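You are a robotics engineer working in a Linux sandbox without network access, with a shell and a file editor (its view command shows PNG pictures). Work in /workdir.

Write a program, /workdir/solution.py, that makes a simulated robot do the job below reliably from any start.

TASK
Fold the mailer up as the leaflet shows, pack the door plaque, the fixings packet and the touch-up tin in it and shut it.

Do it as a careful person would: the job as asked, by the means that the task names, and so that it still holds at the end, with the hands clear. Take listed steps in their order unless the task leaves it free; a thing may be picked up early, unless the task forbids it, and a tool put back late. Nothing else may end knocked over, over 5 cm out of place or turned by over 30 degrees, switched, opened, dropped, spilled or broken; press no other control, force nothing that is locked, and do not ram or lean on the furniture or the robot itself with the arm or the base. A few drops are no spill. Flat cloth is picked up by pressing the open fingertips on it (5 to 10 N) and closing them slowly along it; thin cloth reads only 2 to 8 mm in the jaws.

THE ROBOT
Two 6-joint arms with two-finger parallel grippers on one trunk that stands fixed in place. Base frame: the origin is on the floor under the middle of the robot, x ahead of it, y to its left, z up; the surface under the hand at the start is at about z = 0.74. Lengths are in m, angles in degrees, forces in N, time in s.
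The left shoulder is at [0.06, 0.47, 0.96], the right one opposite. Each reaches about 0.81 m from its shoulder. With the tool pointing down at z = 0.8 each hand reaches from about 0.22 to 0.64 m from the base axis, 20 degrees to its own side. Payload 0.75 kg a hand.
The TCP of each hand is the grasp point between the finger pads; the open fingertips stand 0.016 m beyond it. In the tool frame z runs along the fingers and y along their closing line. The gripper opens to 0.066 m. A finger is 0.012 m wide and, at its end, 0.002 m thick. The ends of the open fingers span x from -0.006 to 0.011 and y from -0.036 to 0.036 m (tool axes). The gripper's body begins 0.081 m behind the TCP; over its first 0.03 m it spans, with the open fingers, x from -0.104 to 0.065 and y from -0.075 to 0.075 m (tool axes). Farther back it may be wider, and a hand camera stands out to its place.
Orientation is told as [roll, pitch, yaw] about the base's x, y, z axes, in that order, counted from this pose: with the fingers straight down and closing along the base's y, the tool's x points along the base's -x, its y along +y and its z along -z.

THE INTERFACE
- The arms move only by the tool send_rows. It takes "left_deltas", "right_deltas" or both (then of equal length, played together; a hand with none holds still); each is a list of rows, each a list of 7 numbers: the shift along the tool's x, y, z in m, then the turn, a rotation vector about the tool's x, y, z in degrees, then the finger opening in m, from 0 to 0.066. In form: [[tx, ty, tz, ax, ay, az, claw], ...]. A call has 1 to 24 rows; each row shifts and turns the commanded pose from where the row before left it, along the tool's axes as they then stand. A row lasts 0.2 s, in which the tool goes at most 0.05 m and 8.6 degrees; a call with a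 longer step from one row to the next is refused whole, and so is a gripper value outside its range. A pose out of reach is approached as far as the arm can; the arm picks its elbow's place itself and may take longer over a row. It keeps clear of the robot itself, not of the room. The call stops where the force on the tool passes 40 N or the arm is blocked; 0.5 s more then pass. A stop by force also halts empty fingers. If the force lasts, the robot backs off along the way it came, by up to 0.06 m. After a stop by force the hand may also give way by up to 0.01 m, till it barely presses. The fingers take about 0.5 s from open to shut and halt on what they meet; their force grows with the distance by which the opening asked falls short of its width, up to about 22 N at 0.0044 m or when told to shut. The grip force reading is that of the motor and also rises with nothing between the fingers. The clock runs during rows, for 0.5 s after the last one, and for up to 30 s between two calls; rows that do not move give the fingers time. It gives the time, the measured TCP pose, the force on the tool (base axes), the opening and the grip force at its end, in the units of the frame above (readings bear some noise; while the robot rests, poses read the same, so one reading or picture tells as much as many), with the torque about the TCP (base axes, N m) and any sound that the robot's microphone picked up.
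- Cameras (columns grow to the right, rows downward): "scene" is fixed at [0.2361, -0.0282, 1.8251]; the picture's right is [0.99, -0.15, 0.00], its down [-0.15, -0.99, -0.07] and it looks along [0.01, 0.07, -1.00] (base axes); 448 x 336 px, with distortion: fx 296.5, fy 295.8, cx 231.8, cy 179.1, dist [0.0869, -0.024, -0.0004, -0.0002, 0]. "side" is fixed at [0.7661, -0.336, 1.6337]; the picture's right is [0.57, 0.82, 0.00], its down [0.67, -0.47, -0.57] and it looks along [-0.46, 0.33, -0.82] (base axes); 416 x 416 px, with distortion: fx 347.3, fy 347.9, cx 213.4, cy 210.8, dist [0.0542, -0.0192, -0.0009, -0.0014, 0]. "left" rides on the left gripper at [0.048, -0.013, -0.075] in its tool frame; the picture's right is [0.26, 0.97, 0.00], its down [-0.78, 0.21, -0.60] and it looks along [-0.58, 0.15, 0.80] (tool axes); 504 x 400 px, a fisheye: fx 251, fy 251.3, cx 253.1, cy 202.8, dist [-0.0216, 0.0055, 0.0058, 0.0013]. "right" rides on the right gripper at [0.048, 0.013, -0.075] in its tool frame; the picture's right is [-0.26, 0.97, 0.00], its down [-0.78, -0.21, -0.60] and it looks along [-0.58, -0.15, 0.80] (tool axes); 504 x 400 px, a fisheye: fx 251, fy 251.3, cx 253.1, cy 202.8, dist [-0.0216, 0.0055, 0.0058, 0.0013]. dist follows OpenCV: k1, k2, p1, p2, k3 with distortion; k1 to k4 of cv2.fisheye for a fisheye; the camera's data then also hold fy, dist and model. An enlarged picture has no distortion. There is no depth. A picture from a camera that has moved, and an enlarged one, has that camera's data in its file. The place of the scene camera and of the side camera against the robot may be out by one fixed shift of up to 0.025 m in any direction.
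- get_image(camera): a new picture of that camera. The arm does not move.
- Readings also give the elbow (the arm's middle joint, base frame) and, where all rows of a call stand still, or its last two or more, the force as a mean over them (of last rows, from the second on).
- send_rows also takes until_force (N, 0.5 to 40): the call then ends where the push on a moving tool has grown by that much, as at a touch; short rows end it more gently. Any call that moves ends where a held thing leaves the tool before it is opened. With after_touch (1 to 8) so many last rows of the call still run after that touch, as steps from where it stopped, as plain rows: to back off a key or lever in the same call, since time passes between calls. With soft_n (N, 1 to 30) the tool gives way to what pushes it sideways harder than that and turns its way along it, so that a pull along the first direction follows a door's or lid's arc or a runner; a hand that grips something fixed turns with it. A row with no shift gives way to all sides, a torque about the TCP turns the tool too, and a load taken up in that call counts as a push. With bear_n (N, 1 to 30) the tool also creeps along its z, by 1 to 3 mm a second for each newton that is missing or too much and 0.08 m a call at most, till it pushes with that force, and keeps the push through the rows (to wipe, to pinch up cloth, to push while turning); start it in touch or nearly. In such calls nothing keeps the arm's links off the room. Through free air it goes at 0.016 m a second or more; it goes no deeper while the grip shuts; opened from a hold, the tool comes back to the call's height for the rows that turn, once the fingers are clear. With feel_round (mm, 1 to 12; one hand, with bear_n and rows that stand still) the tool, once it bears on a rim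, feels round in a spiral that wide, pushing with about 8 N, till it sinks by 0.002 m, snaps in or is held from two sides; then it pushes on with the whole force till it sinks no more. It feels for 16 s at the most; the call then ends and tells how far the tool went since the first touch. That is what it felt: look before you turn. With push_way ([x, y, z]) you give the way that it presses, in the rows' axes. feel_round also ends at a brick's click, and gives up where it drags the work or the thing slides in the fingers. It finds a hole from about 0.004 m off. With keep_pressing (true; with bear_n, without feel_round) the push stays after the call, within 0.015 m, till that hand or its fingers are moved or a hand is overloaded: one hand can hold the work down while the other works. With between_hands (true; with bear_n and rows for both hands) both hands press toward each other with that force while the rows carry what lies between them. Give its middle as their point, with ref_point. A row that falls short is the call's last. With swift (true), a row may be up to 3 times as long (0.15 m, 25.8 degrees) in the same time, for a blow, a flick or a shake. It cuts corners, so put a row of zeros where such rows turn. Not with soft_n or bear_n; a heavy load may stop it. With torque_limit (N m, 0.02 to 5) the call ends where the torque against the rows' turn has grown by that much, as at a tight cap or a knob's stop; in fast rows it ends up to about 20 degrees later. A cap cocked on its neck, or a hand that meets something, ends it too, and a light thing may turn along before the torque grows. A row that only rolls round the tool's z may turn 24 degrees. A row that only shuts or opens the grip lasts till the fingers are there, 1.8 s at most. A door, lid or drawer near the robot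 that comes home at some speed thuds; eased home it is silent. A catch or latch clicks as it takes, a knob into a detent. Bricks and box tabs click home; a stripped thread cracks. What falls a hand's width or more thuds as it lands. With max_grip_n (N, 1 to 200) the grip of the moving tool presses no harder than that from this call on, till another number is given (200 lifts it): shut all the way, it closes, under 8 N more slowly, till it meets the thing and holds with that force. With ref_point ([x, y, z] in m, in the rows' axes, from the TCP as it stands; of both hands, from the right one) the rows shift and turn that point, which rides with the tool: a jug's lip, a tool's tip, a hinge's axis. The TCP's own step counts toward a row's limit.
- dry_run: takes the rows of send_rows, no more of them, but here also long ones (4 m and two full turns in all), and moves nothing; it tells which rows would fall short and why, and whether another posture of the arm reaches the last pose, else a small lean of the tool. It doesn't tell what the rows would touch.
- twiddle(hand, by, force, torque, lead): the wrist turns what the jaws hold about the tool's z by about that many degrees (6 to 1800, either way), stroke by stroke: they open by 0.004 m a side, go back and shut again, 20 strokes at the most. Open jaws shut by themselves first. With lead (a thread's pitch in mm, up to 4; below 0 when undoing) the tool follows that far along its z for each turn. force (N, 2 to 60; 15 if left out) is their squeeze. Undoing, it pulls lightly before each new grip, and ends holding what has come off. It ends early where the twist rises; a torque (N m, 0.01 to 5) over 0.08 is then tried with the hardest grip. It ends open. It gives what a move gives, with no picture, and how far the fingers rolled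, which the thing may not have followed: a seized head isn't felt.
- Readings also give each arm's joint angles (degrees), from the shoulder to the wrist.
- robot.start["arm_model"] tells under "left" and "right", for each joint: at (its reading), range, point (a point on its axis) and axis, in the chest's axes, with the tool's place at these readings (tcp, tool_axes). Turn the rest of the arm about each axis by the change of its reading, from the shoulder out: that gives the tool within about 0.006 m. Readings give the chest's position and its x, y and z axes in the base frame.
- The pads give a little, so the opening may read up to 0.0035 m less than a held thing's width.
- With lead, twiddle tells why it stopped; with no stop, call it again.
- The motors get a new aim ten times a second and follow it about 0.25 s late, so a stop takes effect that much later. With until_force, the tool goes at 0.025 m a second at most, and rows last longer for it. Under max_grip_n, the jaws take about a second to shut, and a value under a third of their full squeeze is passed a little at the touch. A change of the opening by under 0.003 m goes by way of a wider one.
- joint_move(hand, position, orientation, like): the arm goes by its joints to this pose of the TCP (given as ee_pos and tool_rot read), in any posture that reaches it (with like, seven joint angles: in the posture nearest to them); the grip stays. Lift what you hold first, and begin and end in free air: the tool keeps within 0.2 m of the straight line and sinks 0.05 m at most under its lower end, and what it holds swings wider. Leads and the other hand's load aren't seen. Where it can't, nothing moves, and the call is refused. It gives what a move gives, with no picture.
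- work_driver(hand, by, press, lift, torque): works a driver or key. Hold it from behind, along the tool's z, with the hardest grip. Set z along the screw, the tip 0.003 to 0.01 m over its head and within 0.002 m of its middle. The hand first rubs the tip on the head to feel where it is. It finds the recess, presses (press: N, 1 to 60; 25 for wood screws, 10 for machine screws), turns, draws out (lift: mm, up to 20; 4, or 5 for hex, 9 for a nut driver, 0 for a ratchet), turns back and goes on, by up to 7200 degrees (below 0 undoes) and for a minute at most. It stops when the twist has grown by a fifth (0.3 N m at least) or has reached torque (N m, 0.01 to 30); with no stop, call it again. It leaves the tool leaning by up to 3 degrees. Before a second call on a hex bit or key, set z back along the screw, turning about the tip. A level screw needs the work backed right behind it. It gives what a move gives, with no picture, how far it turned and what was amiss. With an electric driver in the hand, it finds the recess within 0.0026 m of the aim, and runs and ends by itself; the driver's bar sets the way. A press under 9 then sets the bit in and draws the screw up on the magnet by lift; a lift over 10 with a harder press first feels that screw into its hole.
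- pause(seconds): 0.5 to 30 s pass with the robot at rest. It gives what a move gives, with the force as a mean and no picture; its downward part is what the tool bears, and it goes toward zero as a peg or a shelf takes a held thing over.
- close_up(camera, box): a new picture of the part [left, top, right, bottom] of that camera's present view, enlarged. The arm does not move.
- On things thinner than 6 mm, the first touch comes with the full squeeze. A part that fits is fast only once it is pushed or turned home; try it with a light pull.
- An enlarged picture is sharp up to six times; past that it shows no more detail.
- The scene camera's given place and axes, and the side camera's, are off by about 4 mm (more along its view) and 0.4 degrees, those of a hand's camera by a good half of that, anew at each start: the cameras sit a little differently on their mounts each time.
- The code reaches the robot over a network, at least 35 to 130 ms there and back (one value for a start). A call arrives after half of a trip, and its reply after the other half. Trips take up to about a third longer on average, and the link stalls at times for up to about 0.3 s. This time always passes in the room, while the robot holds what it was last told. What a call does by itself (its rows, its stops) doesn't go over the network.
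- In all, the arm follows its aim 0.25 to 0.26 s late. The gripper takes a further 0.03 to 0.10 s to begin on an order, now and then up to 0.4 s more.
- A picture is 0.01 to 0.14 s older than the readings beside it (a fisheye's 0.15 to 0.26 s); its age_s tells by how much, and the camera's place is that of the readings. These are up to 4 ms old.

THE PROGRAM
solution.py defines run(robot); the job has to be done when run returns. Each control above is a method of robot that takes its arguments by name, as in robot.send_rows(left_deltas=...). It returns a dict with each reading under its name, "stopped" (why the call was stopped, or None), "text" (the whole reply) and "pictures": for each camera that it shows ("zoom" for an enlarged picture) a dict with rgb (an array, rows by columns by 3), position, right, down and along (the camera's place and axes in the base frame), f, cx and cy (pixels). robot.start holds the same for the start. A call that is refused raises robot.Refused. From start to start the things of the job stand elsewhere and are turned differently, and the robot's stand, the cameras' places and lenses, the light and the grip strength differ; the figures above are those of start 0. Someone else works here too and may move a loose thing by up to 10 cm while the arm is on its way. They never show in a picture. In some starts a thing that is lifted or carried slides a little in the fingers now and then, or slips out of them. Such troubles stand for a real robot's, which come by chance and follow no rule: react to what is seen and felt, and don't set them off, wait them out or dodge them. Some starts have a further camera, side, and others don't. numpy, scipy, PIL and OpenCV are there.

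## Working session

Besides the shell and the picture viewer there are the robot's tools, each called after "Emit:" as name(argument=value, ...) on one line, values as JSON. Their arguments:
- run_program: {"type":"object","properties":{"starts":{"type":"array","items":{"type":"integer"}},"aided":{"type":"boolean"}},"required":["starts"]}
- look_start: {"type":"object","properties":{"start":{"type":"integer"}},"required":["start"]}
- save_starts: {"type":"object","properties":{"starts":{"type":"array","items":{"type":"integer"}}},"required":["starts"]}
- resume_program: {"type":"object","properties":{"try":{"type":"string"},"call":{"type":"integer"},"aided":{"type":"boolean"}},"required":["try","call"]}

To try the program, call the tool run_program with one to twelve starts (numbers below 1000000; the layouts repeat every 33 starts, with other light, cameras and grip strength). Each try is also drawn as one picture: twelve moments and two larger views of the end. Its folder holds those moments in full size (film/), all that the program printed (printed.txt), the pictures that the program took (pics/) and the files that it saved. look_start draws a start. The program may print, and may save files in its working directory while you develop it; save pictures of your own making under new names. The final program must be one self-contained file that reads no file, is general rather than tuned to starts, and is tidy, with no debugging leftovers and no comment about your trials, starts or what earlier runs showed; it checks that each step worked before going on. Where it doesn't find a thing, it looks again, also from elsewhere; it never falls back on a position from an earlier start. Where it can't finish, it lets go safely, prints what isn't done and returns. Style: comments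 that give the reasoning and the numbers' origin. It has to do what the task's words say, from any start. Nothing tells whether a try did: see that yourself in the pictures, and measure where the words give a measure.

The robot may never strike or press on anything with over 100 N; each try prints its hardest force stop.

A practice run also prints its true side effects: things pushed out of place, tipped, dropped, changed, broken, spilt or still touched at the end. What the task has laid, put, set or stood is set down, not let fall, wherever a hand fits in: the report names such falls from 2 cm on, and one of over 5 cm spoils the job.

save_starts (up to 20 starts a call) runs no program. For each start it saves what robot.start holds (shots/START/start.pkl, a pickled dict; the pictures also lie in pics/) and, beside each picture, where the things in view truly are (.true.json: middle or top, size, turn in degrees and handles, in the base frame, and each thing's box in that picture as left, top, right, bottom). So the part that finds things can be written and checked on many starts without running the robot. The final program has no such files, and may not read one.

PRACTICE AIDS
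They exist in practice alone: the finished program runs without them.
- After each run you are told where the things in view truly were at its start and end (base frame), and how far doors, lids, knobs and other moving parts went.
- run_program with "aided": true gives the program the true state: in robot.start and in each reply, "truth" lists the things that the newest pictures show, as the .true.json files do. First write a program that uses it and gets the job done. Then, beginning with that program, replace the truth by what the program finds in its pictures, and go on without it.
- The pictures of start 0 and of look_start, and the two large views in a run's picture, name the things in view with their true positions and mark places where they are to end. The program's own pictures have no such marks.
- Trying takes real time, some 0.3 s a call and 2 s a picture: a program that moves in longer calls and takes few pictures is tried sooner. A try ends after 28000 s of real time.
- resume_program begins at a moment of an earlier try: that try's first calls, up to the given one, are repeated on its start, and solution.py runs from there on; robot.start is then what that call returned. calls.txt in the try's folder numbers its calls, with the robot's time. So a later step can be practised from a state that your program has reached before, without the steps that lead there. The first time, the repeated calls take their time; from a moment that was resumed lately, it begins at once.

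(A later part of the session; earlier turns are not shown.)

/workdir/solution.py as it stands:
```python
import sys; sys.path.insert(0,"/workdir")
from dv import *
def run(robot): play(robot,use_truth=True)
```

```bash
cd /workdir; ls; wc -l src/*.py dv.py; cat tools/go.sh tools/build.sh; cat dv.py
```

```text
__pycache__
cache
chk.py
core.py
dev.py
dry.py
dry2.py
dv.py
har.py
lib0.py
old_stages.py
pics
prog.py
runs
shots
solution.py
src
stages.py
start0
tools
view
vis.py
vis2.py
  374 src/p1_base.py
  364 src/p2_sight.py
   66 src/p3_items.py
  225 src/p4_poses.py
  595 src/p5_job.py
  101 dv.py
 1725 total
#!/bin/bash
# usage: go.sh "python kwargs for play"
cd /workdir; tools/build.sh || exit 1
printf 'import sys; sys.path.insert(0,"/workdir")\nfrom dv import *\ndef run(robot): play(robot,%s)\n' "$1" > solution.py; python3 -c "import solution"
#!/bin/bash
cd /workdir && cat src/p*.py > prog.py && python3 -c "import prog"
"""development wrapper: logs estimates against the truth, saves pictures and checkpoints"""
import sys,os,glob,pickle,time,traceback,inspect; sys.path.insert(0,'/workdir')
import prog
from prog import *
np.set_printoptions(precision=1,suppress=True,linewidth=220)
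NAME={'front wall':'front','back wall':'back','lid':'lid','tuck flap':'tuck'}
for h in HANDS:
    for a,b in(('outer wall','outer'),('wall top','top'),('inner wall','inner'),('back ear','back ear'),('front ear','front ear'),('lid wing','wing')): NAME[f'{h} {a}']=f'{h} {b}'
def short(k): return k if ' ' not in k else k[0].upper()+''.join(w[0] for w in k.split()[1:])
LOC=pickle.load(open('/workdir/cache/loc.pkl','rb'))
OLD={'front':'front','back':'back','lid':'lid','tuck':'tuck'}
for h,n in(('left','L'),('right','R')):
    for a,b in(('outer','outer'),('top','top'),('inner','inner'),('back ear','earB'),('front ear','earF'),('wing','wing')): OLD[f'{h} {a}']=b+n
def tang(T): return {NAME[n[7:]]:t['now'] for n,t in T.items() if 'now' in t}
def tplace(T,last):
    now=tang(T); F=folded(dict(last,**now)); A,W=[],[]
    if 'mailer' in T: A.append([0,0]); W.append(T['mailer']['centre'][:2])
    for n,t in T.items():
        if 'now' not in t: continue
        k=NAME[n[7:]]; j=k; ok=True
        while PANELS[j].parent: ok&=j in now; j=PANELS[j].parent
        if ok:
            for p,w in zip(LOC[OLD[k]],(t['centre'],t['pivot'])): A.append((F[k][0]@p+F[k][1])[:2]); W.append(w[:2])
    if not A or (len(A)<=3 and 'mailer' not in T): return None
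    A=np.array(A)/1000; W=np.array(W); a,w=A-A.mean(0),W-W.mean(0)
    yaw=np.arctan2(np.sum(a[:,0]*w[:,1]-a[:,1]*w[:,0]),np.sum(a*w)) if len(A)>3 else np.radians(T['mailer']['yaw'])
    return Place(*(W.mean(0)-rot([0,0,yaw])[:2,:2]@A.mean(0)),yaw)
class Spy:
    def __init__(s,robot,n=0): s.__dict__.update(r=robot,n=n,start=robot.start,Refused=robot.Refused,T={},reply=None,wall={})
    def __getattr__(s,k):
        f=getattr(s.r,k)
        def g(**a):
            s.n+=1; t=time.time(); r=s.reply=f(**a); s.wall[k]=s.wall.get(k,0)+time.time()-t
            if k in('get_image','close_up'): s.T.update({t['name']:t for t in r.get('truth',[])})
            x=[l[:110] for l in r['text'].split('\n') if l.startswith(('stopped','heard')) or 'out of reach' in l]
            if x: print('   >>',where(),r['time'],x)
            return r
        return g
def where():
    f=[x for x in inspect.stack(0) if x.filename.endswith('prog.py') and x.function not in('move','travel','send','go_on','<lambda>','<listcomp>','look','view','picture','look_widely')]
    return f'{f[0].function}:{f[0].lineno}' if f else ''
def pack_cam(c): return dict(c,rgb=cv2.imencode('.png',c['rgb'])[1])
def unpack_cam(c): return dict(c,rgb=cv2.imdecode(c['rgb'],1))
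class Dev(Job):
    use_truth=False; count=0; gauge=None; last={}; keep=True
    def picture(s,name,around=None):
        c=Job.picture(s,name,around); s.pics=getattr(s,'pics',[])[-3:]+[(name,pack_cam(c))]; return c
    def truth(s):
        T=s.robot.T; s.last=dict(s.last,**tang(T)); p=tplace(T,s.last)
        if p is None: return None
        if s.gauge is None: return p
        a,b=s.gauge; return Place(*b.point(a.local(p.origin))[:2],p.yaw+b.yaw-a.yaw)
    def record(s,kind,prior,n):
        s.count+=1; p=s.truth(); now=tang(s.robot.T); o=f'#{s.count} {where()} {s.robot.reply["time"]:.0f}s'
        if p:
            o+=f' moved{ints(np.r_[prior[0].local(p.origin)[:2],np.degrees(p.yaw-prior[0].yaw)])} err{np.r_[p.local(s.place.origin)[:2],np.degrees(s.place.yaw-p.yaw)]}'
            t=s.robot.T.get('mailer',{}).get('tilt'); o+=f' TILT{t}' if t else ''
            ch=prior[2] or {}
            o+=' '+' '.join(f'{short(k)}={v:.0f}({s.angle.get(k,0)-v:+.0f})' for k,v in now.items() if k in ch or abs(s.angle.get(k,0)-v)>5 or abs(v-prior[1].get(k,0))>5)
            if s.keep: pickle.dump(dict(kind=kind,where=where(),prior=prior,pics=s.pics[-n:],place=p,angles=dict(s.last),now=now,tilt=t,white=getattr(s,'white',None),arms={h:(a.q,a.opening,a.pose) for h,a in s.arm.items()}),open(f'look{s.count:03d}.pkl','wb'))
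            if s.use_truth and s.gauge:
                s.place=p; s.angle=dict(s.angle,**{k:v for k,v in now.items() if k in s.angle})
        else:
            o+=f' at{ints(s.place.xyr*[1000,1000,57.3])} '+' '.join(f'{short(k)}={s.angle[k]:.0f}' for k in prior[2] or {})
            if s.keep: pickle.dump(dict(kind=kind,where=where(),prior=prior,pics=s.pics[-n:],place=s.place,angles=dict(s.angle),now={},tilt=0,white=getattr(s,'white',None)),open(f'look{s.count:03d}.pkl','wb'))
        print(o,f'sup{ints(np.sum(list(s.fit.support.values()),0))}')
    def look(s,changed=None,**k):
        s.robot.T.clear(); prior=(s.place,dict(s.angle),changed,k); Job.look(s,changed,**k); s.record('look',prior,len(k.get('cameras','abc')))
    def look_widely(s,*a):
        s.robot.T.clear(); prior=(s.place,dict(s.angle),None,a); r=Job.look_widely(s,*a); s.record('wide',prior,1); return r
    def calibrate(s):
        ok=Job.calibrate(s); s.gauge=None; p=s.truth()
        if ok:
            print('misfit',np.array(s.misfit),'gauge',p and (s.place.xyr-p.xyr)*[1000,1000,57.3],'scene',s.fixed['scene'][1]*np.repeat([57.3,1000],3))
            for h,a in s.arm.items(): print(' ',h,np.degrees(a.errors[:6]),a.errors[6:9]*1e3)
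            s.gauge=p and (p,s.place)
        return ok
    def spot_item(s,item,views,*a):
        r=Job.spot_item(s,item,views,*a); t=s.robot.T.get(item.name); e=''; s.count+=1; p=None
        if t and s.gauge:
            g,b=s.gauge; p=Place(*b.point(g.local(np.array(t['centre'])))[:2],np.radians(t['yaw'])+b.yaw-g.yaw)
            if r[0]: e=(r[0].xyr-p.xyr)*[1000,1000,57.3]; e[2]=(e[2]+90)%180-90 if item.length>46 else 0
        if s.keep: pickle.dump(dict(kind='item',item=item,args=a,pics=s.pics[-1:],place=s.place,angles=dict(s.angle),truth=p,white=getattr(s,'white',None)),open(f'item{s.count:03d}.pkl','wb'))
        print(f'#{s.count}',item.name[-6:],s.pics[-1][0],r[0] and ints(r[0].xyr*[1000,1000,57.3]),f'{r[1]:.2f}',e); return r
def ints(v): return str(np.round(v).astype(int).tolist()).replace(' ','')
def save(j,name):
    spy=j.robot; j.robot=j.body.robot=None; pickle.dump((j,spy.n,spy.start),open(f'ck_{name}.pkl','wb')); j.robot=j.body.robot=spy; print(f'== {name} {spy.n}')
def play(robot,first=None,last=None,resume=None,use_truth=False):
    names=[n for n,_ in STEPS]
    if resume:
        j,n,start=pickle.load(open(glob.glob('/workdir/runs/%03d_*/ck_%s.pkl'%(resume,first))[0],'rb')); j.robot=j.body.robot=Spy(robot,n); j.robot.start=start; names=names[names.index(first)+1:]
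    else: j=Dev(Spy(robot))
    j.use_truth=use_truth; t=time.time()
    try:
        for n in names:
            getattr(j,n)(); save(j,n)
            if n==last: break
    except Exception as e:
        print('FAILED',repr(e)); print(''.join(traceback.format_tb(e.__traceback__)[1:5]))
        for c in('scene',)+HANDS: j.picture(c,j.surroundings(.08))
    print('wall',round(time.time()-t),{k:round(v) for k,v in j.robot.wall.items()})
```

```bash
cd /workdir; cat src/p1_base.py
```

```text
"""Fold the mailer as its leaflet shows, pack the three things in it and shut it.

Card springs back, so each crease is bent beyond its final angle while the other hand holds the
mailer. Between the steps a model of the mailer (its place and hinge angles) is fitted to the
pictures; this aims the next step and tells whether the last one worked.

The mailer's frame is in mm: X to the right, Y from the front wall toward the lid, z up, with the
origin under the middle of the floor. The base frame is in m. Angles are in degrees unless they
belong to a joint, a rotation vector or a yaw.
"""
from collections import namedtuple

import cv2
import numpy as np
from scipy.optimize import least_squares
from scipy.spatial.transform import Rotation

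HANDS = ("left", "right")
SIDE = {"left": -1, "right": 1}             # sign of X on each hand's side of the mailer
TABLE = 0.74
MAX_OPEN = 0.066
R_DOWN = np.diag([-1.0, 1.0, -1.0])         # tool axes at roll = pitch = yaw = 0
TIP = np.array([0.003, 0.0, 0.0163])        # middle of the shut fingers' end, in the tool frame
EX, EY, EZ = np.eye(3)

# A waypoint: TCP, tool axes, opening (None keeps it) and the force that the fingertips shall give.
Way = namedtuple("Way", "p R grip push", defaults=(None, np.zeros(3)))


class Trouble(Exception):
    """A step did not work."""


# ---------------------------------------------------------------------------------- geometry

def rot(v):
    return cv2.Rodrigues(np.asarray(v, float))[0]


def turn(axis, degrees):
    return rot(axis * np.radians(degrees))


def rotvec(R):
    return Rotation.from_matrix(R).as_rotvec()


def unit(v):
    return np.asarray(v, float) / np.linalg.norm(v)


def cos(degrees):
    return np.cos(np.radians(degrees))


def sin(degrees):
    return np.sin(np.radians(degrees))


def frame(z, y):
    """Tool axes with the fingers along z, closing as nearly along y as they can."""
    z = unit(z)
    y = unit(np.asarray(y, float) - z * np.dot(y, z))
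    return np.stack([np.cross(y, z), y, z], 1)


def project(cam, points):
    """Pixels of points in the base frame."""
    d = np.atleast_2d(points) - cam["position"]
    x, y, z = d @ cam["right"], d @ cam["down"], d @ cam["along"]
    if cam.get("model") == "fisheye":
        r = np.hypot(x, y) + 1e-12
        a = np.minimum(np.arctan2(r, z), 1.5)
        scale = a * (1 + a * a * np.polyval(cam["dist"][::-1], a * a)) / r
        u, v = x * scale, y * scale
    else:
        u, v = x / np.maximum(z, 1e-3), y / np.maximum(z, 1e-3)
        if cam.get("model") == "radial":
            k1, k2, p1, p2, k3 = cam["dist"]
            r2 = np.minimum(u * u + v * v, 1.5)
            s = 1 + k1 * r2 + k2 * r2**2 + k3 * r2**3
            u, v = (u * s + 2 * p1 * u * v + p2 * (r2 + 2 * u * u),
                    v * s + p1 * (r2 + 2 * v * v) + 2 * p2 * u * v)
    return np.stack([cam["f"] * u + cam["cx"], cam.get("fy", cam["f"]) * v + cam["cy"]], 1)


def carried(cam, R, t):
    """The camera after the rigid motion x -> R x + t."""
    return dict(cam, position=R @ cam["position"] + t, **{k: R @ cam[k] for k in ("right", "down", "along")})


def nudged(cam, x, about=None):
    """The camera turned by x[:3] about a point (its own place, if none) and shifted by x[3:]."""
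    about = cam["position"] if about is None else about
    R = rot(x[:3])
    return carried(cam, R, about - R @ about + x[3:])


class Place:
    """A frame that lies on the table; its own coordinates are in mm."""

    def __init__(self, x, y, yaw):
        self.xyr = np.array([x, y, yaw], float)
        self.origin, self.yaw, self.R = np.array([x, y, TABLE]), yaw, rot([0, 0, yaw])

    def point(self, local):
        return self.origin + np.asarray(local, float) @ self.R.T / 1000

    def local(self, point):
        return (point - self.origin) @ self.R * 1000

    def world(self, w):
        return w and Way(self.point(w.p), self.R @ w.R, w.grip, self.R @ w.push)

    def own(self, w):
        return Way(self.local(w.p), self.R.T @ w.R, w.grip, self.R.T @ w.push)

    def path(self, goal, step):
        """Places from here to the goal; a point 0.15 m off the origin goes about `step` each time."""
        d = goal.xyr - self.xyr
        n = 1 + int(max(np.hypot(*d[:2]), 0.15 * abs(d[2])) / step)
        return [Place(*(self.xyr + d * (i + 1) / n)) for i in range(n)]

    def near(self, other, distance, degrees):
        d = other.xyr - self.xyr
        return np.hypot(*d[:2]) < distance and abs(d[2]) < np.radians(degrees)


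# -------------------------------------------------------------------------------------- arms

JOINTS = [0, 1, 3, 4, 5, 6]                 # the third of the seven readings is no real joint
# Measured on the joints: how far each trails its aim when last driven down or up (friction and
# sag), and its stiffness in N m per radian, which turns a wanted force into an offset of the aim.
LAG = np.radians([[-0.15, -1.85, -0.3, -0.1, -0.3, -0.3], [0.15, 0.25, 0.65, 0.3, 0.1, 0.1]])
STIFFNESS = np.array([140.0, 170, 250, 70, 100, 30])


class Arm:
    """One arm: where it truly is, and which rows bring it to a wanted pose."""

    # Spread of the errors in `self.errors`: six joint zeros, shift (3) and tilt (2) of the arm's
    # foot, turn (3) and shift (3) of the camera on its mount.
    SPREAD = np.r_[0.03, 0.02, 0.02, 0.07, 0.07, 0.05, [0.01] * 3, [0.002] * 2, [0.003] * 3, [0.0025] * 3]

    def __init__(self, name, start):
        model = start["arm_model"][name]
        chest, axes = np.array(start["chest position"]), np.array(start["chest axes"]).T
        self.name = name
        self.at = np.radians(model["at"])[JOINTS]
        self.limits = np.radians(model["range"])[JOINTS]
        self.axes = [axes @ unit(model["axis"][j]) for j in JOINTS]
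        self.points = [chest + axes @ model["point"][j] for j in JOINTS]
        self.tcp = chest + axes @ model["tcp"]
        self.tool = Rotation.from_matrix(axes @ np.array(model["tool_axes"]).T).as_matrix()
        self.errors = np.zeros(len(self.SPREAD))
        self.lag = LAG.copy()
        self.read(start)
        self.resync()
        self.grip = min(self.opening, MAX_OPEN)

    def nominal(self, q):
        """TCP, tool axes and Jacobian as the robot itself reckons them."""
        R, t, axes, points = np.eye(3), np.zeros(3), [], []
        for axis, point, angle in zip(self.axes, self.points, q - self.at):
            axis, point = R @ axis, R @ point + t
            Q = rot(axis * angle)
            R, t = Q @ R, Q @ (t - point) + point
            axes.append(axis)
            points.append(point)
        p = R @ self.tcp + t
        return p, R @ self.tool, np.vstack([np.transpose(axes), np.cross(axes, p - np.array(points)).T])

    def actual(self, q, errors=None):
        """The same with the arm's errors taken into account."""
        e = self.errors if errors is None else errors
        p, R, J = self.nominal(q + e[:6])
        Q = rot([e[9], e[10], 0])
        return self.points[1] + Q @ (p - self.points[1]) + e[6:9], Q @ R, J

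    def solve(self, p, R, q, model=None):
        """Joint angles near q for a pose, or None."""
        for _ in range(40):
            p1, R1, J = (model or self.actual)(q)
            e = np.r_[rotvec(R @ R1.T), p - p1]
            if np.abs(e).max() < 1e-5:
                return q
            dq = np.linalg.solve(J.T @ J + 1e-6 * np.eye(6), J.T @ e)
            q = q + dq * min(1, 0.3 / np.abs(dq).max())
        return None

    def posture(self, p, R):
        """Joint angles for a pose with the wrist bent the usual way, wherever the arm is now."""
        for wrist in ([0, 0], [0.8, -0.5], [-0.8, -0.5]):
            q = self.solve(p, R, self.at + [0, 0.3, 0, *wrist, 0])
            if q is not None:
                if np.sin(q[4]) < 0:
                    q = q + [0, 0, 0, np.pi, -2 * q[4], np.pi]
                return (q + np.pi) % (2 * np.pi) - np.pi
        return None

    def allows(self, q, margin=0.0):
        return q is not None and np.all(q > self.limits[:, 0] + margin) and np.all(q < self.limits[:, 1] - margin)

    def read(self, reply):
        R = Rotation.from_euler("xyz", reply[self.name + "_tool_rot"], degrees=True).as_matrix() @ R_DOWN
        self.reading = (np.array(reply[self.name + "_ee_pos"]), R)
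        self.opening = reply[self.name + "_opening"]
        # The pose is told more finely than the joint angles, so these are refined from it.
        q = np.radians(reply[self.name + "_joint angles"])[JOINTS]
        fine = self.solve(*self.reading, q, self.nominal)
        self.q = fine if fine is not None and np.abs(fine - q).max() < 0.01 else q

    def resync(self):
        """After a stop the robot goes on from the measured pose."""
        self.aim, self.goal_q = self.reading, self.q.copy()
        self.sense, self.bend, self.push = np.zeros(6), np.zeros(6), np.zeros(3)

    @property
    def pose(self):
        return Way(*self.actual(self.q)[:2], self.opening)

    @property
    def goal(self):
        return Way(*self.actual(self.goal_q)[:2], self.grip, self.push)

    def mounted(self, cam):
        """The data of a picture just taken, in the tool's frame."""
        p, R = self.reading
        return carried(cam, R.T, -R.T @ p)

    def camera(self, mounted, q=None, errors=None):
        """Where the hand's camera truly is."""
        e = self.errors if errors is None else errors
        p, R, _ = self.actual(self.q if q is None else q, e)
        return carried(nudged(mounted, e[11:]), R, p)

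    def row(self, q, grip, push):
        """The row that brings the joints to q: it aims past q by their lag and by the push."""
        _, R, J = self.nominal(q)
        bend = J.T @ np.r_[np.cross(R @ TIP, push), push] / STIFFNESS
        self.sense = np.clip(self.sense + (q + bend - self.goal_q - self.bend) / np.radians(0.15), -1, 1)
        self.goal_q, self.grip, self.push, self.bend = q, grip, push, bend
        lag = self.lag[0] + (self.lag[1] - self.lag[0]) * (self.sense + 1) / 2
        lag[1] *= np.hypot(*(self.aim[0] - self.points[1])[:2]) / 0.5      # the shoulder's grows with the reach
        (p0, R0), self.aim = self.aim, self.nominal(q + bend + lag)[:2]
        return np.r_[R0.T @ (self.aim[0] - p0), np.degrees(rotvec(R0.T @ self.aim[1])), grip]

    def learn(self, joints, gain):
        """Correct the lag of these joints by what they have just missed in free air."""
        for j in np.flatnonzero(joints & (np.abs(self.sense) > 0.99)):
            self.lag[int(self.sense[j] > 0), j] += gain * np.clip(self.goal_q[j] - self.q[j], -0.015, 0.015)
        self.lag = np.clip(self.lag, LAG - 0.025, LAG + 0.025)
        self.lag[1] = np.maximum(self.lag[1], self.lag[0] + 0.4 * (LAG[1] - LAG[0]))


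class Body:
    """Moves both arms along waypoints in the base frame. A waypoint None waits for one row."""

    def __init__(self, robot):
        self.robot = robot
        self.arm = {h: Arm(h, robot.start) for h in HANDS}
        self.clicks = 0

    def take(self, reply):
        for arm in self.arm.values():
            arm.read(reply)
        self.clicks += sum(line.count("click") for line in reply["text"].split("\n") if "heard" in line)
        return reply

    def pause(self, seconds):
        self.take(self.robot.pause(seconds=seconds))

    def move(self, ways, step=0.025, free=False):
        """Go in straight lines; the hands pass their n-th waypoints together."""
        now = {h: self.arm[h].goal for h in ways}
        q = {h: self.arm[h].goal_q for h in ways}
        plan = {h: [] for h in ways}
        for i in range(max(map(len, ways.values()))):
            to = {h: (w[i] if i < len(w) else None) or now[h] for h, w in ways.items()}
            spin = {h: rotvec(now[h].R.T @ to[h].R) for h in ways}
            # At most `step`, 6.5 degrees and 3 N a row.
            n = int(np.ceil(max(max(1, np.linalg.norm(to[h].p - now[h].p) / step, np.degrees(np.linalg.norm(spin[h])) / 6.5,
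                                    np.linalg.norm(to[h].push - now[h].push) / 3) for h in ways) - 1e-3))
            for h in ways:
                a, b = now[h], to[h]
                now[h] = b = b._replace(grip=a.grip if b.grip is None else min(b.grip, MAX_OPEN))
                for t in np.arange(1, n + 1) / n:
                    q[h] = self.arm[h].solve(a.p + (b.p - a.p) * t, a.R @ rot(spin[h] * t), q[h])
                    if not self.arm[h].allows(q[h]):
                        raise Trouble(f"the {h} hand cannot reach {np.round(b.p, 3)}")
                    plan[h].append((q[h], b.grip, a.push + (b.push - a.push) * t))
        self.send(plan, free)

    def travel(self, ways, straight=False):
        """Go evenly in the joints through free air, so that the wrist unwinds on the way.

        With `straight` the TCP keeps to straight lines meanwhile.
        """
        now = {h: (self.arm[h].goal_q, self.arm[h].grip) for h in ways}
        plan = {h: [] for h in ways}
        for i in range(max(map(len, ways.values()))):
            to = dict(now)
            for h, w in ways.items():
                if i < len(w) and w[i]:
                    q = self.arm[h].posture(w[i].p, w[i].R)
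                    if not self.arm[h].allows(q):
                        raise Trouble(f"the {h} hand cannot reach {np.round(w[i].p, 3)}")
                    to[h] = (q, now[h][1] if w[i].grip is None else w[i].grip)
            n = 1 + int(max(np.max(np.degrees(np.abs(to[h][0] - now[h][0])) / [4, 4, 5, 8, 7, 8]) for h in ways))
            for h in ways:
                arm, first, last = self.arm[h], now[h][0], to[h][0]
                for t in np.arange(1, n + 1) / n:
                    q = first + (last - first) * t
                    if straight:
                        level = arm.solve(arm.actual(first)[0] * (1 - t) + arm.actual(last)[0] * t, arm.actual(q)[1], q)
                        q = level if arm.allows(level) and np.abs(level - q).max() < 0.5 else q
                    plan[h].append((q, to[h][1], np.zeros(3)))
            now = to
        self.send(plan)

    def send(self, plan, free=False, eased=0):
        """Play a plan: for each hand a list of (joint angles, opening, push)."""
        before = {h: self.arm[h].q for h in plan}
        rows, owner = {h: [] for h in plan}, []
        for i, steps in enumerate(zip(*plan.values())):
            new = [self.arm[h].row(*s) for h, s in zip(plan, steps)]
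            # A change of lag or push can lengthen a row beyond 0.05 m or 8.6 degrees; split it then.
            n = 1 + int(max(max(np.linalg.norm(d[:3]) / 0.048, np.linalg.norm(d[3:6]) / 8.4) for d in new))
            owner += [i] * n
            for h, d in zip(plan, new):
                rows[h] += [np.r_[d[:3] @ rot(np.radians(d[3:6]) * k / n) / n, d[3:6] / n, d[6]].tolist() for k in range(n)]
        for k in range(0, len(owner), 24):
            reply = self.take(self.robot.send_rows(**{h + "_deltas": rows[h][k:k + 24] for h in rows}))
            if reply["stopped"] or "out of reach" in reply["text"]:
                return self.go_on(plan, owner[k:], reply, eased)
        if free:
            for h, steps in plan.items():
                last = steps[-1][0] - (steps[-2][0] if len(steps) > 1 else before[h])
                self.arm[h].learn((np.abs(self.arm[h].q - before[h]) > np.radians(0.3)) & (np.abs(last) > np.radians(0.1)), 0.4)

    def go_on(self, plan, owner, reply, eased):
        """Finish a plan that was stopped for a harmless reason, or raise Trouble."""
        held = {h: (a.goal_q, a.grip, a.push) for h, a in self.arm.items()}
        for arm in self.arm.values():
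            arm.resync()
        why = reply["stopped"] or "out of reach"
        if "stopped in row " not in reply["text"]:
            raise Trouble(why)
        first = owner[int(reply["text"].split("stopped in row ")[1].split()[0]) - 1]
        count = len(next(iter(plan.values())))
        rest = {h: plan[h][first:] if h in plan else [held[h]] * (count - first) for h in HANDS}
        # Card that springs out of the fingers ends the call too; the steps' own checks judge that.
        if "left the tool" in reply["text"]:
            return self.send(rest, eased=eased)
        # The force reading holds the joints' friction, so a wanted push alone can trip the 40 N stop.
        if eased < 2 and max(np.linalg.norm(steps[0][2]) for steps in rest.values()) > 8:
            return self.send({h: [(q, g, 0.75 * f) for q, g, f in steps] for h, steps in rest.items()}, eased=eased + 1)
        raise Trouble(why)

    def error(self, hand):
        return self.arm[hand].pose.p - self.arm[hand].goal.p

    def settle(self, *hands):
        """In free air, bring the hands to within 0.8 mm of their goals."""
        for _ in range(3):
            late = [self.arm[h] for h in hands if np.linalg.norm(self.error(h)) > 0.0008]
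            if not late:
                return
            for arm in late:
                e = arm.goal_q - arm.q
                off = np.abs(e) > np.radians([0.05, 0.05, 0.08, 0.15, 0.12, 0.3])
                arm.learn(off & (e * arm.sense > 0), 0.9)
                arm.sense = np.where(off, np.sign(e), arm.sense)
            self.send({arm.name: [(arm.goal_q, arm.grip, arm.push)] * 2 for arm in late})
```

```bash
cd /workdir; cat src/p2_sight.py
```

```text
# ------------------------------------------------------------------------------ the mailer's model

class Panel:
    """A stiff piece of the 3 mm card, drawn as it lies in the flat blank."""

    def __init__(self, parent, pivot, axis, outline):
        self.parent, self.pivot, self.axis = parent, np.array([*pivot, 0.0]), np.array([*axis, 0.0])
        outline = np.array(outline, np.float32)
        outline = outline if cv2.contourArea(outline, True) > 0 else outline[::-1].copy()
        self.corner = outline.min(0) - 2
        self.mask = np.zeros(np.ceil(outline.max(0) + 2 - self.corner).astype(int)[::-1], np.uint8)
        cv2.fillPoly(self.mask, [np.round(outline - self.corner).astype(np.int32)], 1)
        self.outline, self.points, self.normals = [], [], []
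        for a, b in zip(outline, np.roll(outline, -1, 0)):
            d, length = b - a, np.linalg.norm(b - a)
            self.outline += [[*(a + d * t), 0] for t in np.arange(0, 1, 1 / np.ceil(length / 30))]
            for t in (np.arange(length // 6) + 0.5) / max(length // 6, 1):
                self.points.append([*(a + d * t), 0])
                self.normals.append([d[1] / length, -d[0] / length, 0])
        self.outline, self.points, self.normals = map(np.array, (self.outline, self.points, self.normals))

    def covers(self, points):
        i = np.round(points[:, :2] - self.corner).astype(int)
        i = np.clip(i, 0, np.array(self.mask.shape[::-1]) - 1)
        return self.mask[i[:, 1], i[:, 0]] > 0


def make_panels():
    """The blank's panels, measured in enlarged pictures. A hinge's angle is 0 when flat and grows inward."""
    def both(half):
        return half + [(-x, y) for x, y in half[::-1]]

    notch = [(11 * cos(a), -118.7 + 11 * sin(a)) for a in (67, 45, 22, 0)]
    tuck = [(77, 223.6)] + [(55 + 22 * cos(a), 260 + 22 * sin(a)) for a in (0, 22, 45, 67, 90)]
    panels = {
        "floor": Panel(None, (0, 0), (0, 0), both([(93.3, -54), (93.3, 54)])),
        "front": Panel("floor", (0, -54), (-1, 0), both(notch + [(89.9, -118.7), (89.9, -54)])),
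        "back": Panel("floor", (0, 54), (1, 0), both([(89.9, 54), (89.9, 118.9)])),
        "lid": Panel("back", (0, 118.9), (1, 0), both([(82, 118.9), (82, 223.6)])),
        "tuck": Panel("lid", (0, 223.6), (1, 0), both(tuck)),
    }
    ear = [(89.9, 57.2), (135.5, 57.2), (139, 61), (139, 100.4), (114.5, 114.7), (89.9, 116)]
    inner = [(165.2, -50), (226.8, -48), (226.8, -39), (230.2, -36.5), (230.2, -20), (226.8, -17.5)]
    wing = [(82, 122), (90, 122.3), (96.5, 124.8), (109.3, 132.6), (118.6, 141), (128.3, 152.5),
            (137.3, 165.4), (137.3, 196.5), (82, 217)]
    for h, s in SIDE.items():
        for name, parent, outline in (
                ("outer", "floor", [(93.3, -54), (98, -55), (158.3, -55), (158.3, 55), (98, 55), (93.3, 54)]),
                ("top", f"{h} outer", [(158.3, -50.5), (165.2, -50.5), (165.2, 50.5), (158.3, 50.5)]),
                ("inner", f"{h} top", inner + [(x, -y) for x, y in inner[::-1]]),
                ("back ear", "back", ear),
                ("front ear", "front", [(x, -y) for x, y in ear]),
                ("wing", "lid", wing)):
            panels[f"{h} {name}"] = Panel(parent, (s * outline[0][0], 0), (0, -s), [(s * x, y) for x, y in outline])
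    for panel in panels.values():       # a cut edge has no card next to it in the blank
        beyond = panel.points + 1.5 * panel.normals
        panel.cut = ~np.any([other.covers(beyond) for other in panels.values() if other is not panel], 0)
    return panels


PANELS = make_panels()


def folded(angles):
    """For each panel the turn and shift that take it from the flat blank to its place."""
    placed = {"floor": (np.eye(3), np.array([0, 0, 1.5]))}
    for name, panel in PANELS.items():
        if panel.parent:
            R, t = placed[panel.parent]
            Q = turn(panel.axis, angles.get(name, 0.0))
            placed[name] = (R @ Q, R @ (panel.pivot - Q @ panel.pivot) + t)
    return placed


def outlines(placed):
    return [PANELS[name].outline @ R.T + t for name, (R, t) in placed.items()]


def hits(eye, points, placed):
    """Distance from the eye to the first card on the ray through each point."""
    rays = (points - eye) / np.linalg.norm(points - eye, axis=1, keepdims=True)
    first = np.full(len(points), np.inf)
    for name, (R, t) in placed.items():
        e, d = (eye - t) @ R, rays @ R
        s = np.clip(-e[2] / (d[:, 2] + 1e-9), -1, 5000)
        first = np.where((s > 0) & PANELS[name].covers(e + d * s[:, None]), np.minimum(first, s), first)
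    return first


def visible_edges(eye, placed):
    """Where the white of the card ends, as seen from `eye`: panel names, points, directions away from the white.

    It ends at the outline against the table, and on both sides of a cut edge, which is dark.
    """
    names, local, outward, world, beyond, rim, far = [], [], [], [], [], [], []
    for name, (R, t) in placed.items():
        panel, e = PANELS[name], (eye - t) @ R
        rays = (e - panel.points) / np.linalg.norm(e - panel.points, axis=1, keepdims=True)
        shows_rim = panel.cut & (np.sum(rays * panel.normals, 1) > 0.25)
        for is_far, keep in ((False, np.abs(rays[:, 2]) > 0.08), (True, shows_rim)):
            lift = (-1.5 if is_far else 1.5) * np.sign(e[2]) * EZ
            p = panel.points[keep] + lift
            away = np.tile(-lift / 1.5, (len(p), 1)) if is_far else panel.normals[keep]
            names += [name] * len(p)
            far += [is_far] * len(p)
            local.append(p)
            outward.append(away)
            rim.append(shows_rim[keep])
            world.append(p @ R.T + t)
            beyond.append((p + 3 * panel.normals[keep] + 2 * lift * is_far) @ R.T + t)
    local, outward, world, beyond = map(np.vstack, (local, outward, world, beyond))
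    names, far, rim = np.array(names), np.array(far), np.concatenate(rim)
    distance = np.linalg.norm(world - eye, axis=1)
    on_card = np.isfinite(hits(eye, beyond, placed))
    keep = (hits(eye, world, placed) > distance - 5) & np.where(far, on_card, rim | ~on_card)
    return names[keep], local[keep], outward[keep]


def on_panels(names, local, placed):
    index = {name: i for i, name in enumerate(placed)}
    i = [index[name] for name in names]
    R, t = (np.array(part)[i] for part in zip(*placed.values()))
    return np.einsum("nij,nj->ni", R, local) + t


# ----------------------------------------------------------------------------- fitting to pictures

def sample(image, uv):
    """The image at pixels (rows of them); NaN outside."""
    return cv2.remap(image, uv.astype(np.float32), None, cv2.INTER_LINEAR,
                     borderMode=cv2.BORDER_CONSTANT, borderValue=float("nan"))


def fill(cam, polygons, shape, scale=1.0):
    """Mask of polygons in the base frame, in a picture shrunk by `scale`."""
    mask = np.zeros(shape[:2], np.uint8)
    uv = np.clip((project(cam, np.vstack(polygons)) + 0.5) * scale - 0.5, -2000, 2000)
    for part in np.split(np.round(uv * 8).astype(np.int32), np.cumsum([len(p) for p in polygons])[:-1]):
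        cv2.fillPoly(mask, [part], 1, shift=3)
    return mask


def gauss_newton(residuals, x, spread, scale, rounds=3):
    """Robust least squares with a prior of x = 0 +- spread. Gives x, the residuals and their information on x."""
    for _ in range(rounds):
        r = residuals(x)
        J = np.stack([(residuals(x + d) - r) / d.sum() for d in np.diag(spread * 1e-3)], 1)
        w = 1 / (1 + (r / scale) ** 2) ** 2
        H = J.T @ (J * w[:, None])
        x = x - np.linalg.solve(H + np.diag(spread**-2), J.T @ (w * r) + x / spread**2)
    return x, residuals(x), H


def climb(score, x, spread, sizes=(1.5, 0.75, 0.35)):
    """Raise a score that has no gradient by trying ever smaller steps along each unknown."""
    best = score(x)
    for size in sizes:
        for _ in range(4):
            before = best
            for d in np.diag(spread * size):
                for trial in (x + d, x - d):
                    value = score(trial)
                    if value > best:
                        best, x = value, trial
                        break
            if best == before:
                break
    return x, best


class View:
    """A picture sorted into card (+1), table and other coloured things (-1) and the dark robot (0)."""

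    SHRINK = 0.5

    def __init__(self, cam, place, angles, doubt):
        self.cam, self.doubt = cam, np.repeat(doubt, 3)     # how far the camera may be turned and shifted
        rgb = cv2.GaussianBlur(cam["rgb"].astype(np.float32), (0, 0), 0.7) + 4
        # The brightest part of where the mailer is expected tells what white looks like here.
        near = fill(cam, [place.point(p) for p in outlines(folded(angles))], rgb.shape) > 0
        near = near if near.sum() > 500 else np.ones_like(near)
        low = rgb.min(2)
        self.colour = rgb / np.median(rgb[near & (low >= 0.85 * np.percentile(low[near], 97))], 0)
        self.light, high = self.colour.min(2), self.colour.max(2)
        tint = 1 - self.light / high
        self.card = ((tint < 0.24) & (self.light > 0.45)).astype(np.float32) - ((tint > 0.3) & (high > 0.2))
        self.small = cv2.resize(self.card, None, fx=self.SHRINK, fy=self.SHRINK, interpolation=cv2.INTER_AREA)
        dark = ((self.light < 0.4) & (tint < 0.3) | (high < 0.15)).astype(np.uint8)
        self.hidden = cv2.dilate(cv2.morphologyEx(dark, cv2.MORPH_OPEN, np.ones((7, 7))), np.ones((5, 5))).astype(np.float32)

    def overlap(self, cam, polygons):
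        return float(np.sum(self.small * fill(cam, polygons, self.small.shape, self.SHRINK)))

    def match(self, cam, place, placed, radius):
        """Pair the model's visible edge points with the nearest strong end of white, up to `radius` px off."""
        names, local, outward = visible_edges(place.local(cam["position"]), placed)
        along = np.cross(outward, EZ)
        edge_on = np.abs(outward[:, 2]) > 0.5
        for name in set(names[edge_on]):
            panel, these = PANELS[name], edge_on & (names == name)
            nearest = np.linalg.norm(local[these, None, :2] - panel.points[:, :2], axis=2).argmin(1)
            along[these] = np.cross(panel.normals[nearest], EZ)
        points = place.point(on_panels(names, local, placed))
        uv = project(cam, points)
        tangent, away = (project(cam, place.point(on_panels(names, local + d, placed))) - uv for d in (along, outward))
        normal = tangent[:, ::-1] * [1, -1] / (np.linalg.norm(tangent, axis=1, keepdims=True) + 1e-9)
        normal *= np.sign(np.sum(normal * away, 1))[:, None]
        d = np.arange(-radius - 2, radius + 2.1, 0.5)
        line = uv[:, None] + d[:, None] * normal[:, None]
        light = sample(self.light, line)
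        drop = np.nan_to_num((light[:, :-4] - light[:, 4:]) * (light[:, :-4] > 0.45) * (sample(self.hidden, line)[:, 4:] == 0))
        d, i = d[2:-2], np.arange(len(uv))
        j = np.clip(np.argmax(drop * np.exp(-0.5 * (d / radius) ** 2), 1), 1, len(d) - 2)
        a, b, c = drop[i, j - 1], drop[i, j], drop[i, j + 1]
        offset = d[j] + 0.5 * np.clip(0.5 * (a - c) / np.minimum(a - 2 * b + c, -1e-6), -1, 1)
        in_view = (sample(self.hidden, uv[:, None])[:, 0] == 0) & ((points - cam["position"]) @ cam["along"] > 0.02)
        ok = in_view & (b > 0.1)
        return names[ok], local[ok], (uv + offset[:, None] * normal)[ok], normal[ok], names[in_view]


def fit_edges(views, state, x, spread, radii):
    """Fit the unknowns x to the edges; state(x) gives the cameras, the mailer's place and its angles.

    Gives x, the information on it, and for each view the panels of the points that fit and of all in view.
    """
    for radius in radii:
        cams, place, angles = state(x)
        pairs = [view.match(cam, place, folded(angles), radius) for view, cam in zip(views, cams)]

        def residuals(x):
            cams, place, angles = state(x)
            placed = folded(angles)
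            return np.concatenate([np.sum((project(cam, place.point(on_panels(names, local, placed))) - uv) * normal, 1)
                                   for cam, (names, local, uv, normal, _) in zip(cams, pairs)])

        x, r, H = gauss_newton(residuals, x, spread, max(0.8, radius / 4), rounds=2)
    good = np.split(np.abs(r) < 1.2, np.cumsum([len(p[0]) for p in pairs])[:-1])
    return x, H, [(p[0][g], p[4]) for p, g in zip(pairs, good)]


def search(view, place, angles, reach, degrees):
    """The place within `reach` and `degrees` where the model covers the most card; for a camera above."""
    cam, polygons, best = view.cam, outlines(folded(angles)), (-np.inf, place)
    uv = project(cam, place.origin + [[0, 0, 0], [0.01, 0, 0], [0, 0.01, 0]]) * View.SHRINK
    to_table = np.linalg.inv((uv[1:] - uv[0]).T / 0.01)
    n = int(reach / np.linalg.norm(to_table[:, 0]))
    shifts = np.stack(np.meshgrid(*[np.arange(-n, n + 1)] * 2), -1) @ to_table.T
    padded = np.pad(view.small, n)
    for yaw in place.yaw + np.radians(np.arange(-degrees, degrees + 1, 4)):
        turned = Place(*place.xyr[:2], yaw)
        mask = fill(cam, [turned.point(p) for p in polygons], view.small.shape, View.SHRINK)
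        score = cv2.matchTemplate(padded, mask.astype(np.float32), cv2.TM_CCORR)
        score[np.linalg.norm(shifts, axis=2) > reach] = -np.inf
        i = np.unravel_index(score.argmax(), score.shape)
        if score[i] > best[0]:
            best = (score[i], Place(*(place.xyr[:2] + shifts[i]), yaw))
    return best[1]


Fit = namedtuple("Fit", "place angles error support")


def track(views, place, angles, doubts, loose):
    """Fit the mailer's place (in doubt by `loose` m) and the angles named in `doubts` to the views.

    The Fit tells for each angle its remaining error, and for each panel how many of its edge points
    fit and how many are in view.
    """
    hinges = list(doubts)
    n = 3 + len(hinges)
    spread = np.concatenate([[loose, loose, loose / 0.15], [doubts[k] for k in hinges]] + [v.doubt for v in views])

    def mailer(x):
        return Place(*(place.xyr + x[:3])), dict(angles, **{k: angles.get(k, 0.0) + d for k, d in zip(hinges, x[3:])})

    def state(x):
        return ([nudged(v.cam, x[n + 6 * i:n + 6 * i + 6]) for i, v in enumerate(views)], *mailer(x))

    def overlap(x):
        at, bent = mailer(x)
        polygons = [at.point(p) for p in outlines(folded(bent))]
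        return sum(v.overlap(v.cam, polygons) for v in views) - 12 * np.sum((x / spread[:n]) ** 2)

    x = np.r_[climb(overlap, np.zeros(n), spread[:n])[0], np.zeros(6 * len(views))]
    x, H, seen = fit_edges(views, state, x, spread, (8, 6, 4, 3, 2))
    error = np.sqrt(np.diag(np.linalg.inv(H + np.diag(spread**-2))))
    good, in_view = (np.concatenate(part) for part in zip(*seen))
    support = {name: (int(np.sum(good == name)), int(np.sum(in_view == name))) for name in PANELS}
    return Fit(*mailer(x), dict(zip(["x", "y", "yaw"] + hinges, error)), support)


# ------------------------------------------------------------------------------------ calibration

def locate_camera(view, blank, about):
    """The true pose of a camera from its view of the flat blank: a nudge about `about`, and the information on it."""
    spread, polygons = view.doubt, [blank.point(p) for p in outlines(folded({}))]
    x = climb(lambda x: view.overlap(nudged(view.cam, x, about), polygons) - 30 * np.sum((x / spread) ** 2),
              np.zeros(6), spread, (0.8, 0.4, 0.2, 0.1))[0]
    x, H, [(good, in_view)] = fit_edges([view], lambda x: ([nudged(view.cam, x, about)], blank, {}), x, spread, (14, 10, 7, 5, 3, 2))
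    return (x, H) if len(good) > max(50, 0.6 * len(in_view)) else None


def locate_mount(mounted, opening):
    """How a hand's camera sits on its mount, from the outline of the open fingers: a nudge and the information on it."""
    points, along = [], []
    near, far = np.array([7.74, 0, 16.3]), np.array([-1.69, 0, 16.3])      # corners of a finger's end, in mm
    for s in (1, -1):
        for p, q, ts in ((near, far, np.linspace(0.2, 0.8, 6)),
                         (far, np.array([-17.95, 4.27, -30]), np.linspace(0.06, 0.8, 10)),
                         (np.array([14.47, 14.4, -15]), near + [0, 2.14, 0], np.linspace(0.2, 0.92, 10))):
            points += [((p + (q - p) * t) / 1000 + [0, opening / 2, 0]) * [1, s, 1] for t in ts]
            along += [unit(q - p) * [s, 1, s]] * len(ts)
    points, along, x = np.array(points), np.array(along), np.zeros(6)
    red = cv2.GaussianBlur(np.minimum(mounted["rgb"][..., 0], 150).astype(np.float32), (0, 0), 0.6)
    for radius in (20, 12, 8, 5, 3, 2, 2):
        uv = project(nudged(mounted, x), points)
        tangent = project(nudged(mounted, x), points + along * 1e-4) - uv
        normal = tangent[:, ::-1] * [-1, 1] / np.linalg.norm(tangent, axis=1, keepdims=True)
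        d = np.arange(-radius - 1.5, radius + 1.6, 0.25)
        profile = sample(red, uv[:, None] + d[:, None] * normal[:, None])
        rise = profile[:, 12:] - profile[:, :-12]
        target, ok = uv + d[6:-6][rise.argmax(1)][:, None] * normal, rise.max(1) > 15
        x, _, H = gauss_newton(lambda x: np.sum((project(nudged(mounted, x), points) - target) * normal, 1)[ok],
                               x, 3 * Arm.SPREAD[11:], max(0.5, radius / 5))
    return x, H


def weights(H, turn_floor, shift_floor):
    """A matrix that whitens the error of a nudge; the floors stand for what no picture can resolve."""
    C = np.linalg.inv(H + np.eye(6)) + np.diag(np.repeat([turn_floor, shift_floor], 3) ** 2)
    return np.linalg.cholesky(np.linalg.inv(C)).T


# One hand picture of the blank: the joints, the camera in the tool's frame, where it was found to be
# in the blank's own frame (in m), the TCP there, and the weights of that finding.
Sighting = namedtuple("Sighting", "q mounted found about weights")


def fit_arms(arms, sightings, mounts, blank):
    """Fit both arms' errors and the blank's place to the sightings. Gives that place and the largest misfit."""
    def axes(cam):
        return np.stack([cam["right"], cam["down"], cam["along"]], 1)

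    def misfits(x):
        at = Place(*x[-3:])
        for h, errors in zip(HANDS, np.split(x[:-3], 2)):
            for s in sightings[h]:
                cam = carried(arms[h].camera(s.mounted, s.q, errors), at.R.T, -at.R.T @ at.origin)
                Q = axes(s.found) @ axes(cam).T
                yield s.weights @ np.r_[blank.R @ rotvec(Q), blank.R @ (s.found["position"] - s.about - Q @ (cam["position"] - s.about))]

    def residuals(x):
        out = [(x[-3:] - blank.xyr) / [0.015, 0.015, 0.008]]        # what the fixed camera may be off by
        for h, errors in zip(HANDS, np.split(x[:-3], 2)):
            out += [errors / Arm.SPREAD, mounts[h][1] @ (errors[11:] - mounts[h][0])]
        return np.concatenate(out + [r / (1 + r @ r / 25) ** 0.4 for r in misfits(x)])

    x = np.concatenate([arms[h].errors for h in HANDS] + [blank.xyr])
    x = least_squares(residuals, x, x_scale=np.r_[Arm.SPREAD, Arm.SPREAD, 0.01, 0.01, 0.01], max_nfev=25).x
    for h, errors in zip(HANDS, np.split(x[:-3], 2)):
        arms[h].errors = errors
    return Place(*x[-3:]), [np.linalg.norm(r) for r in misfits(x)]
```

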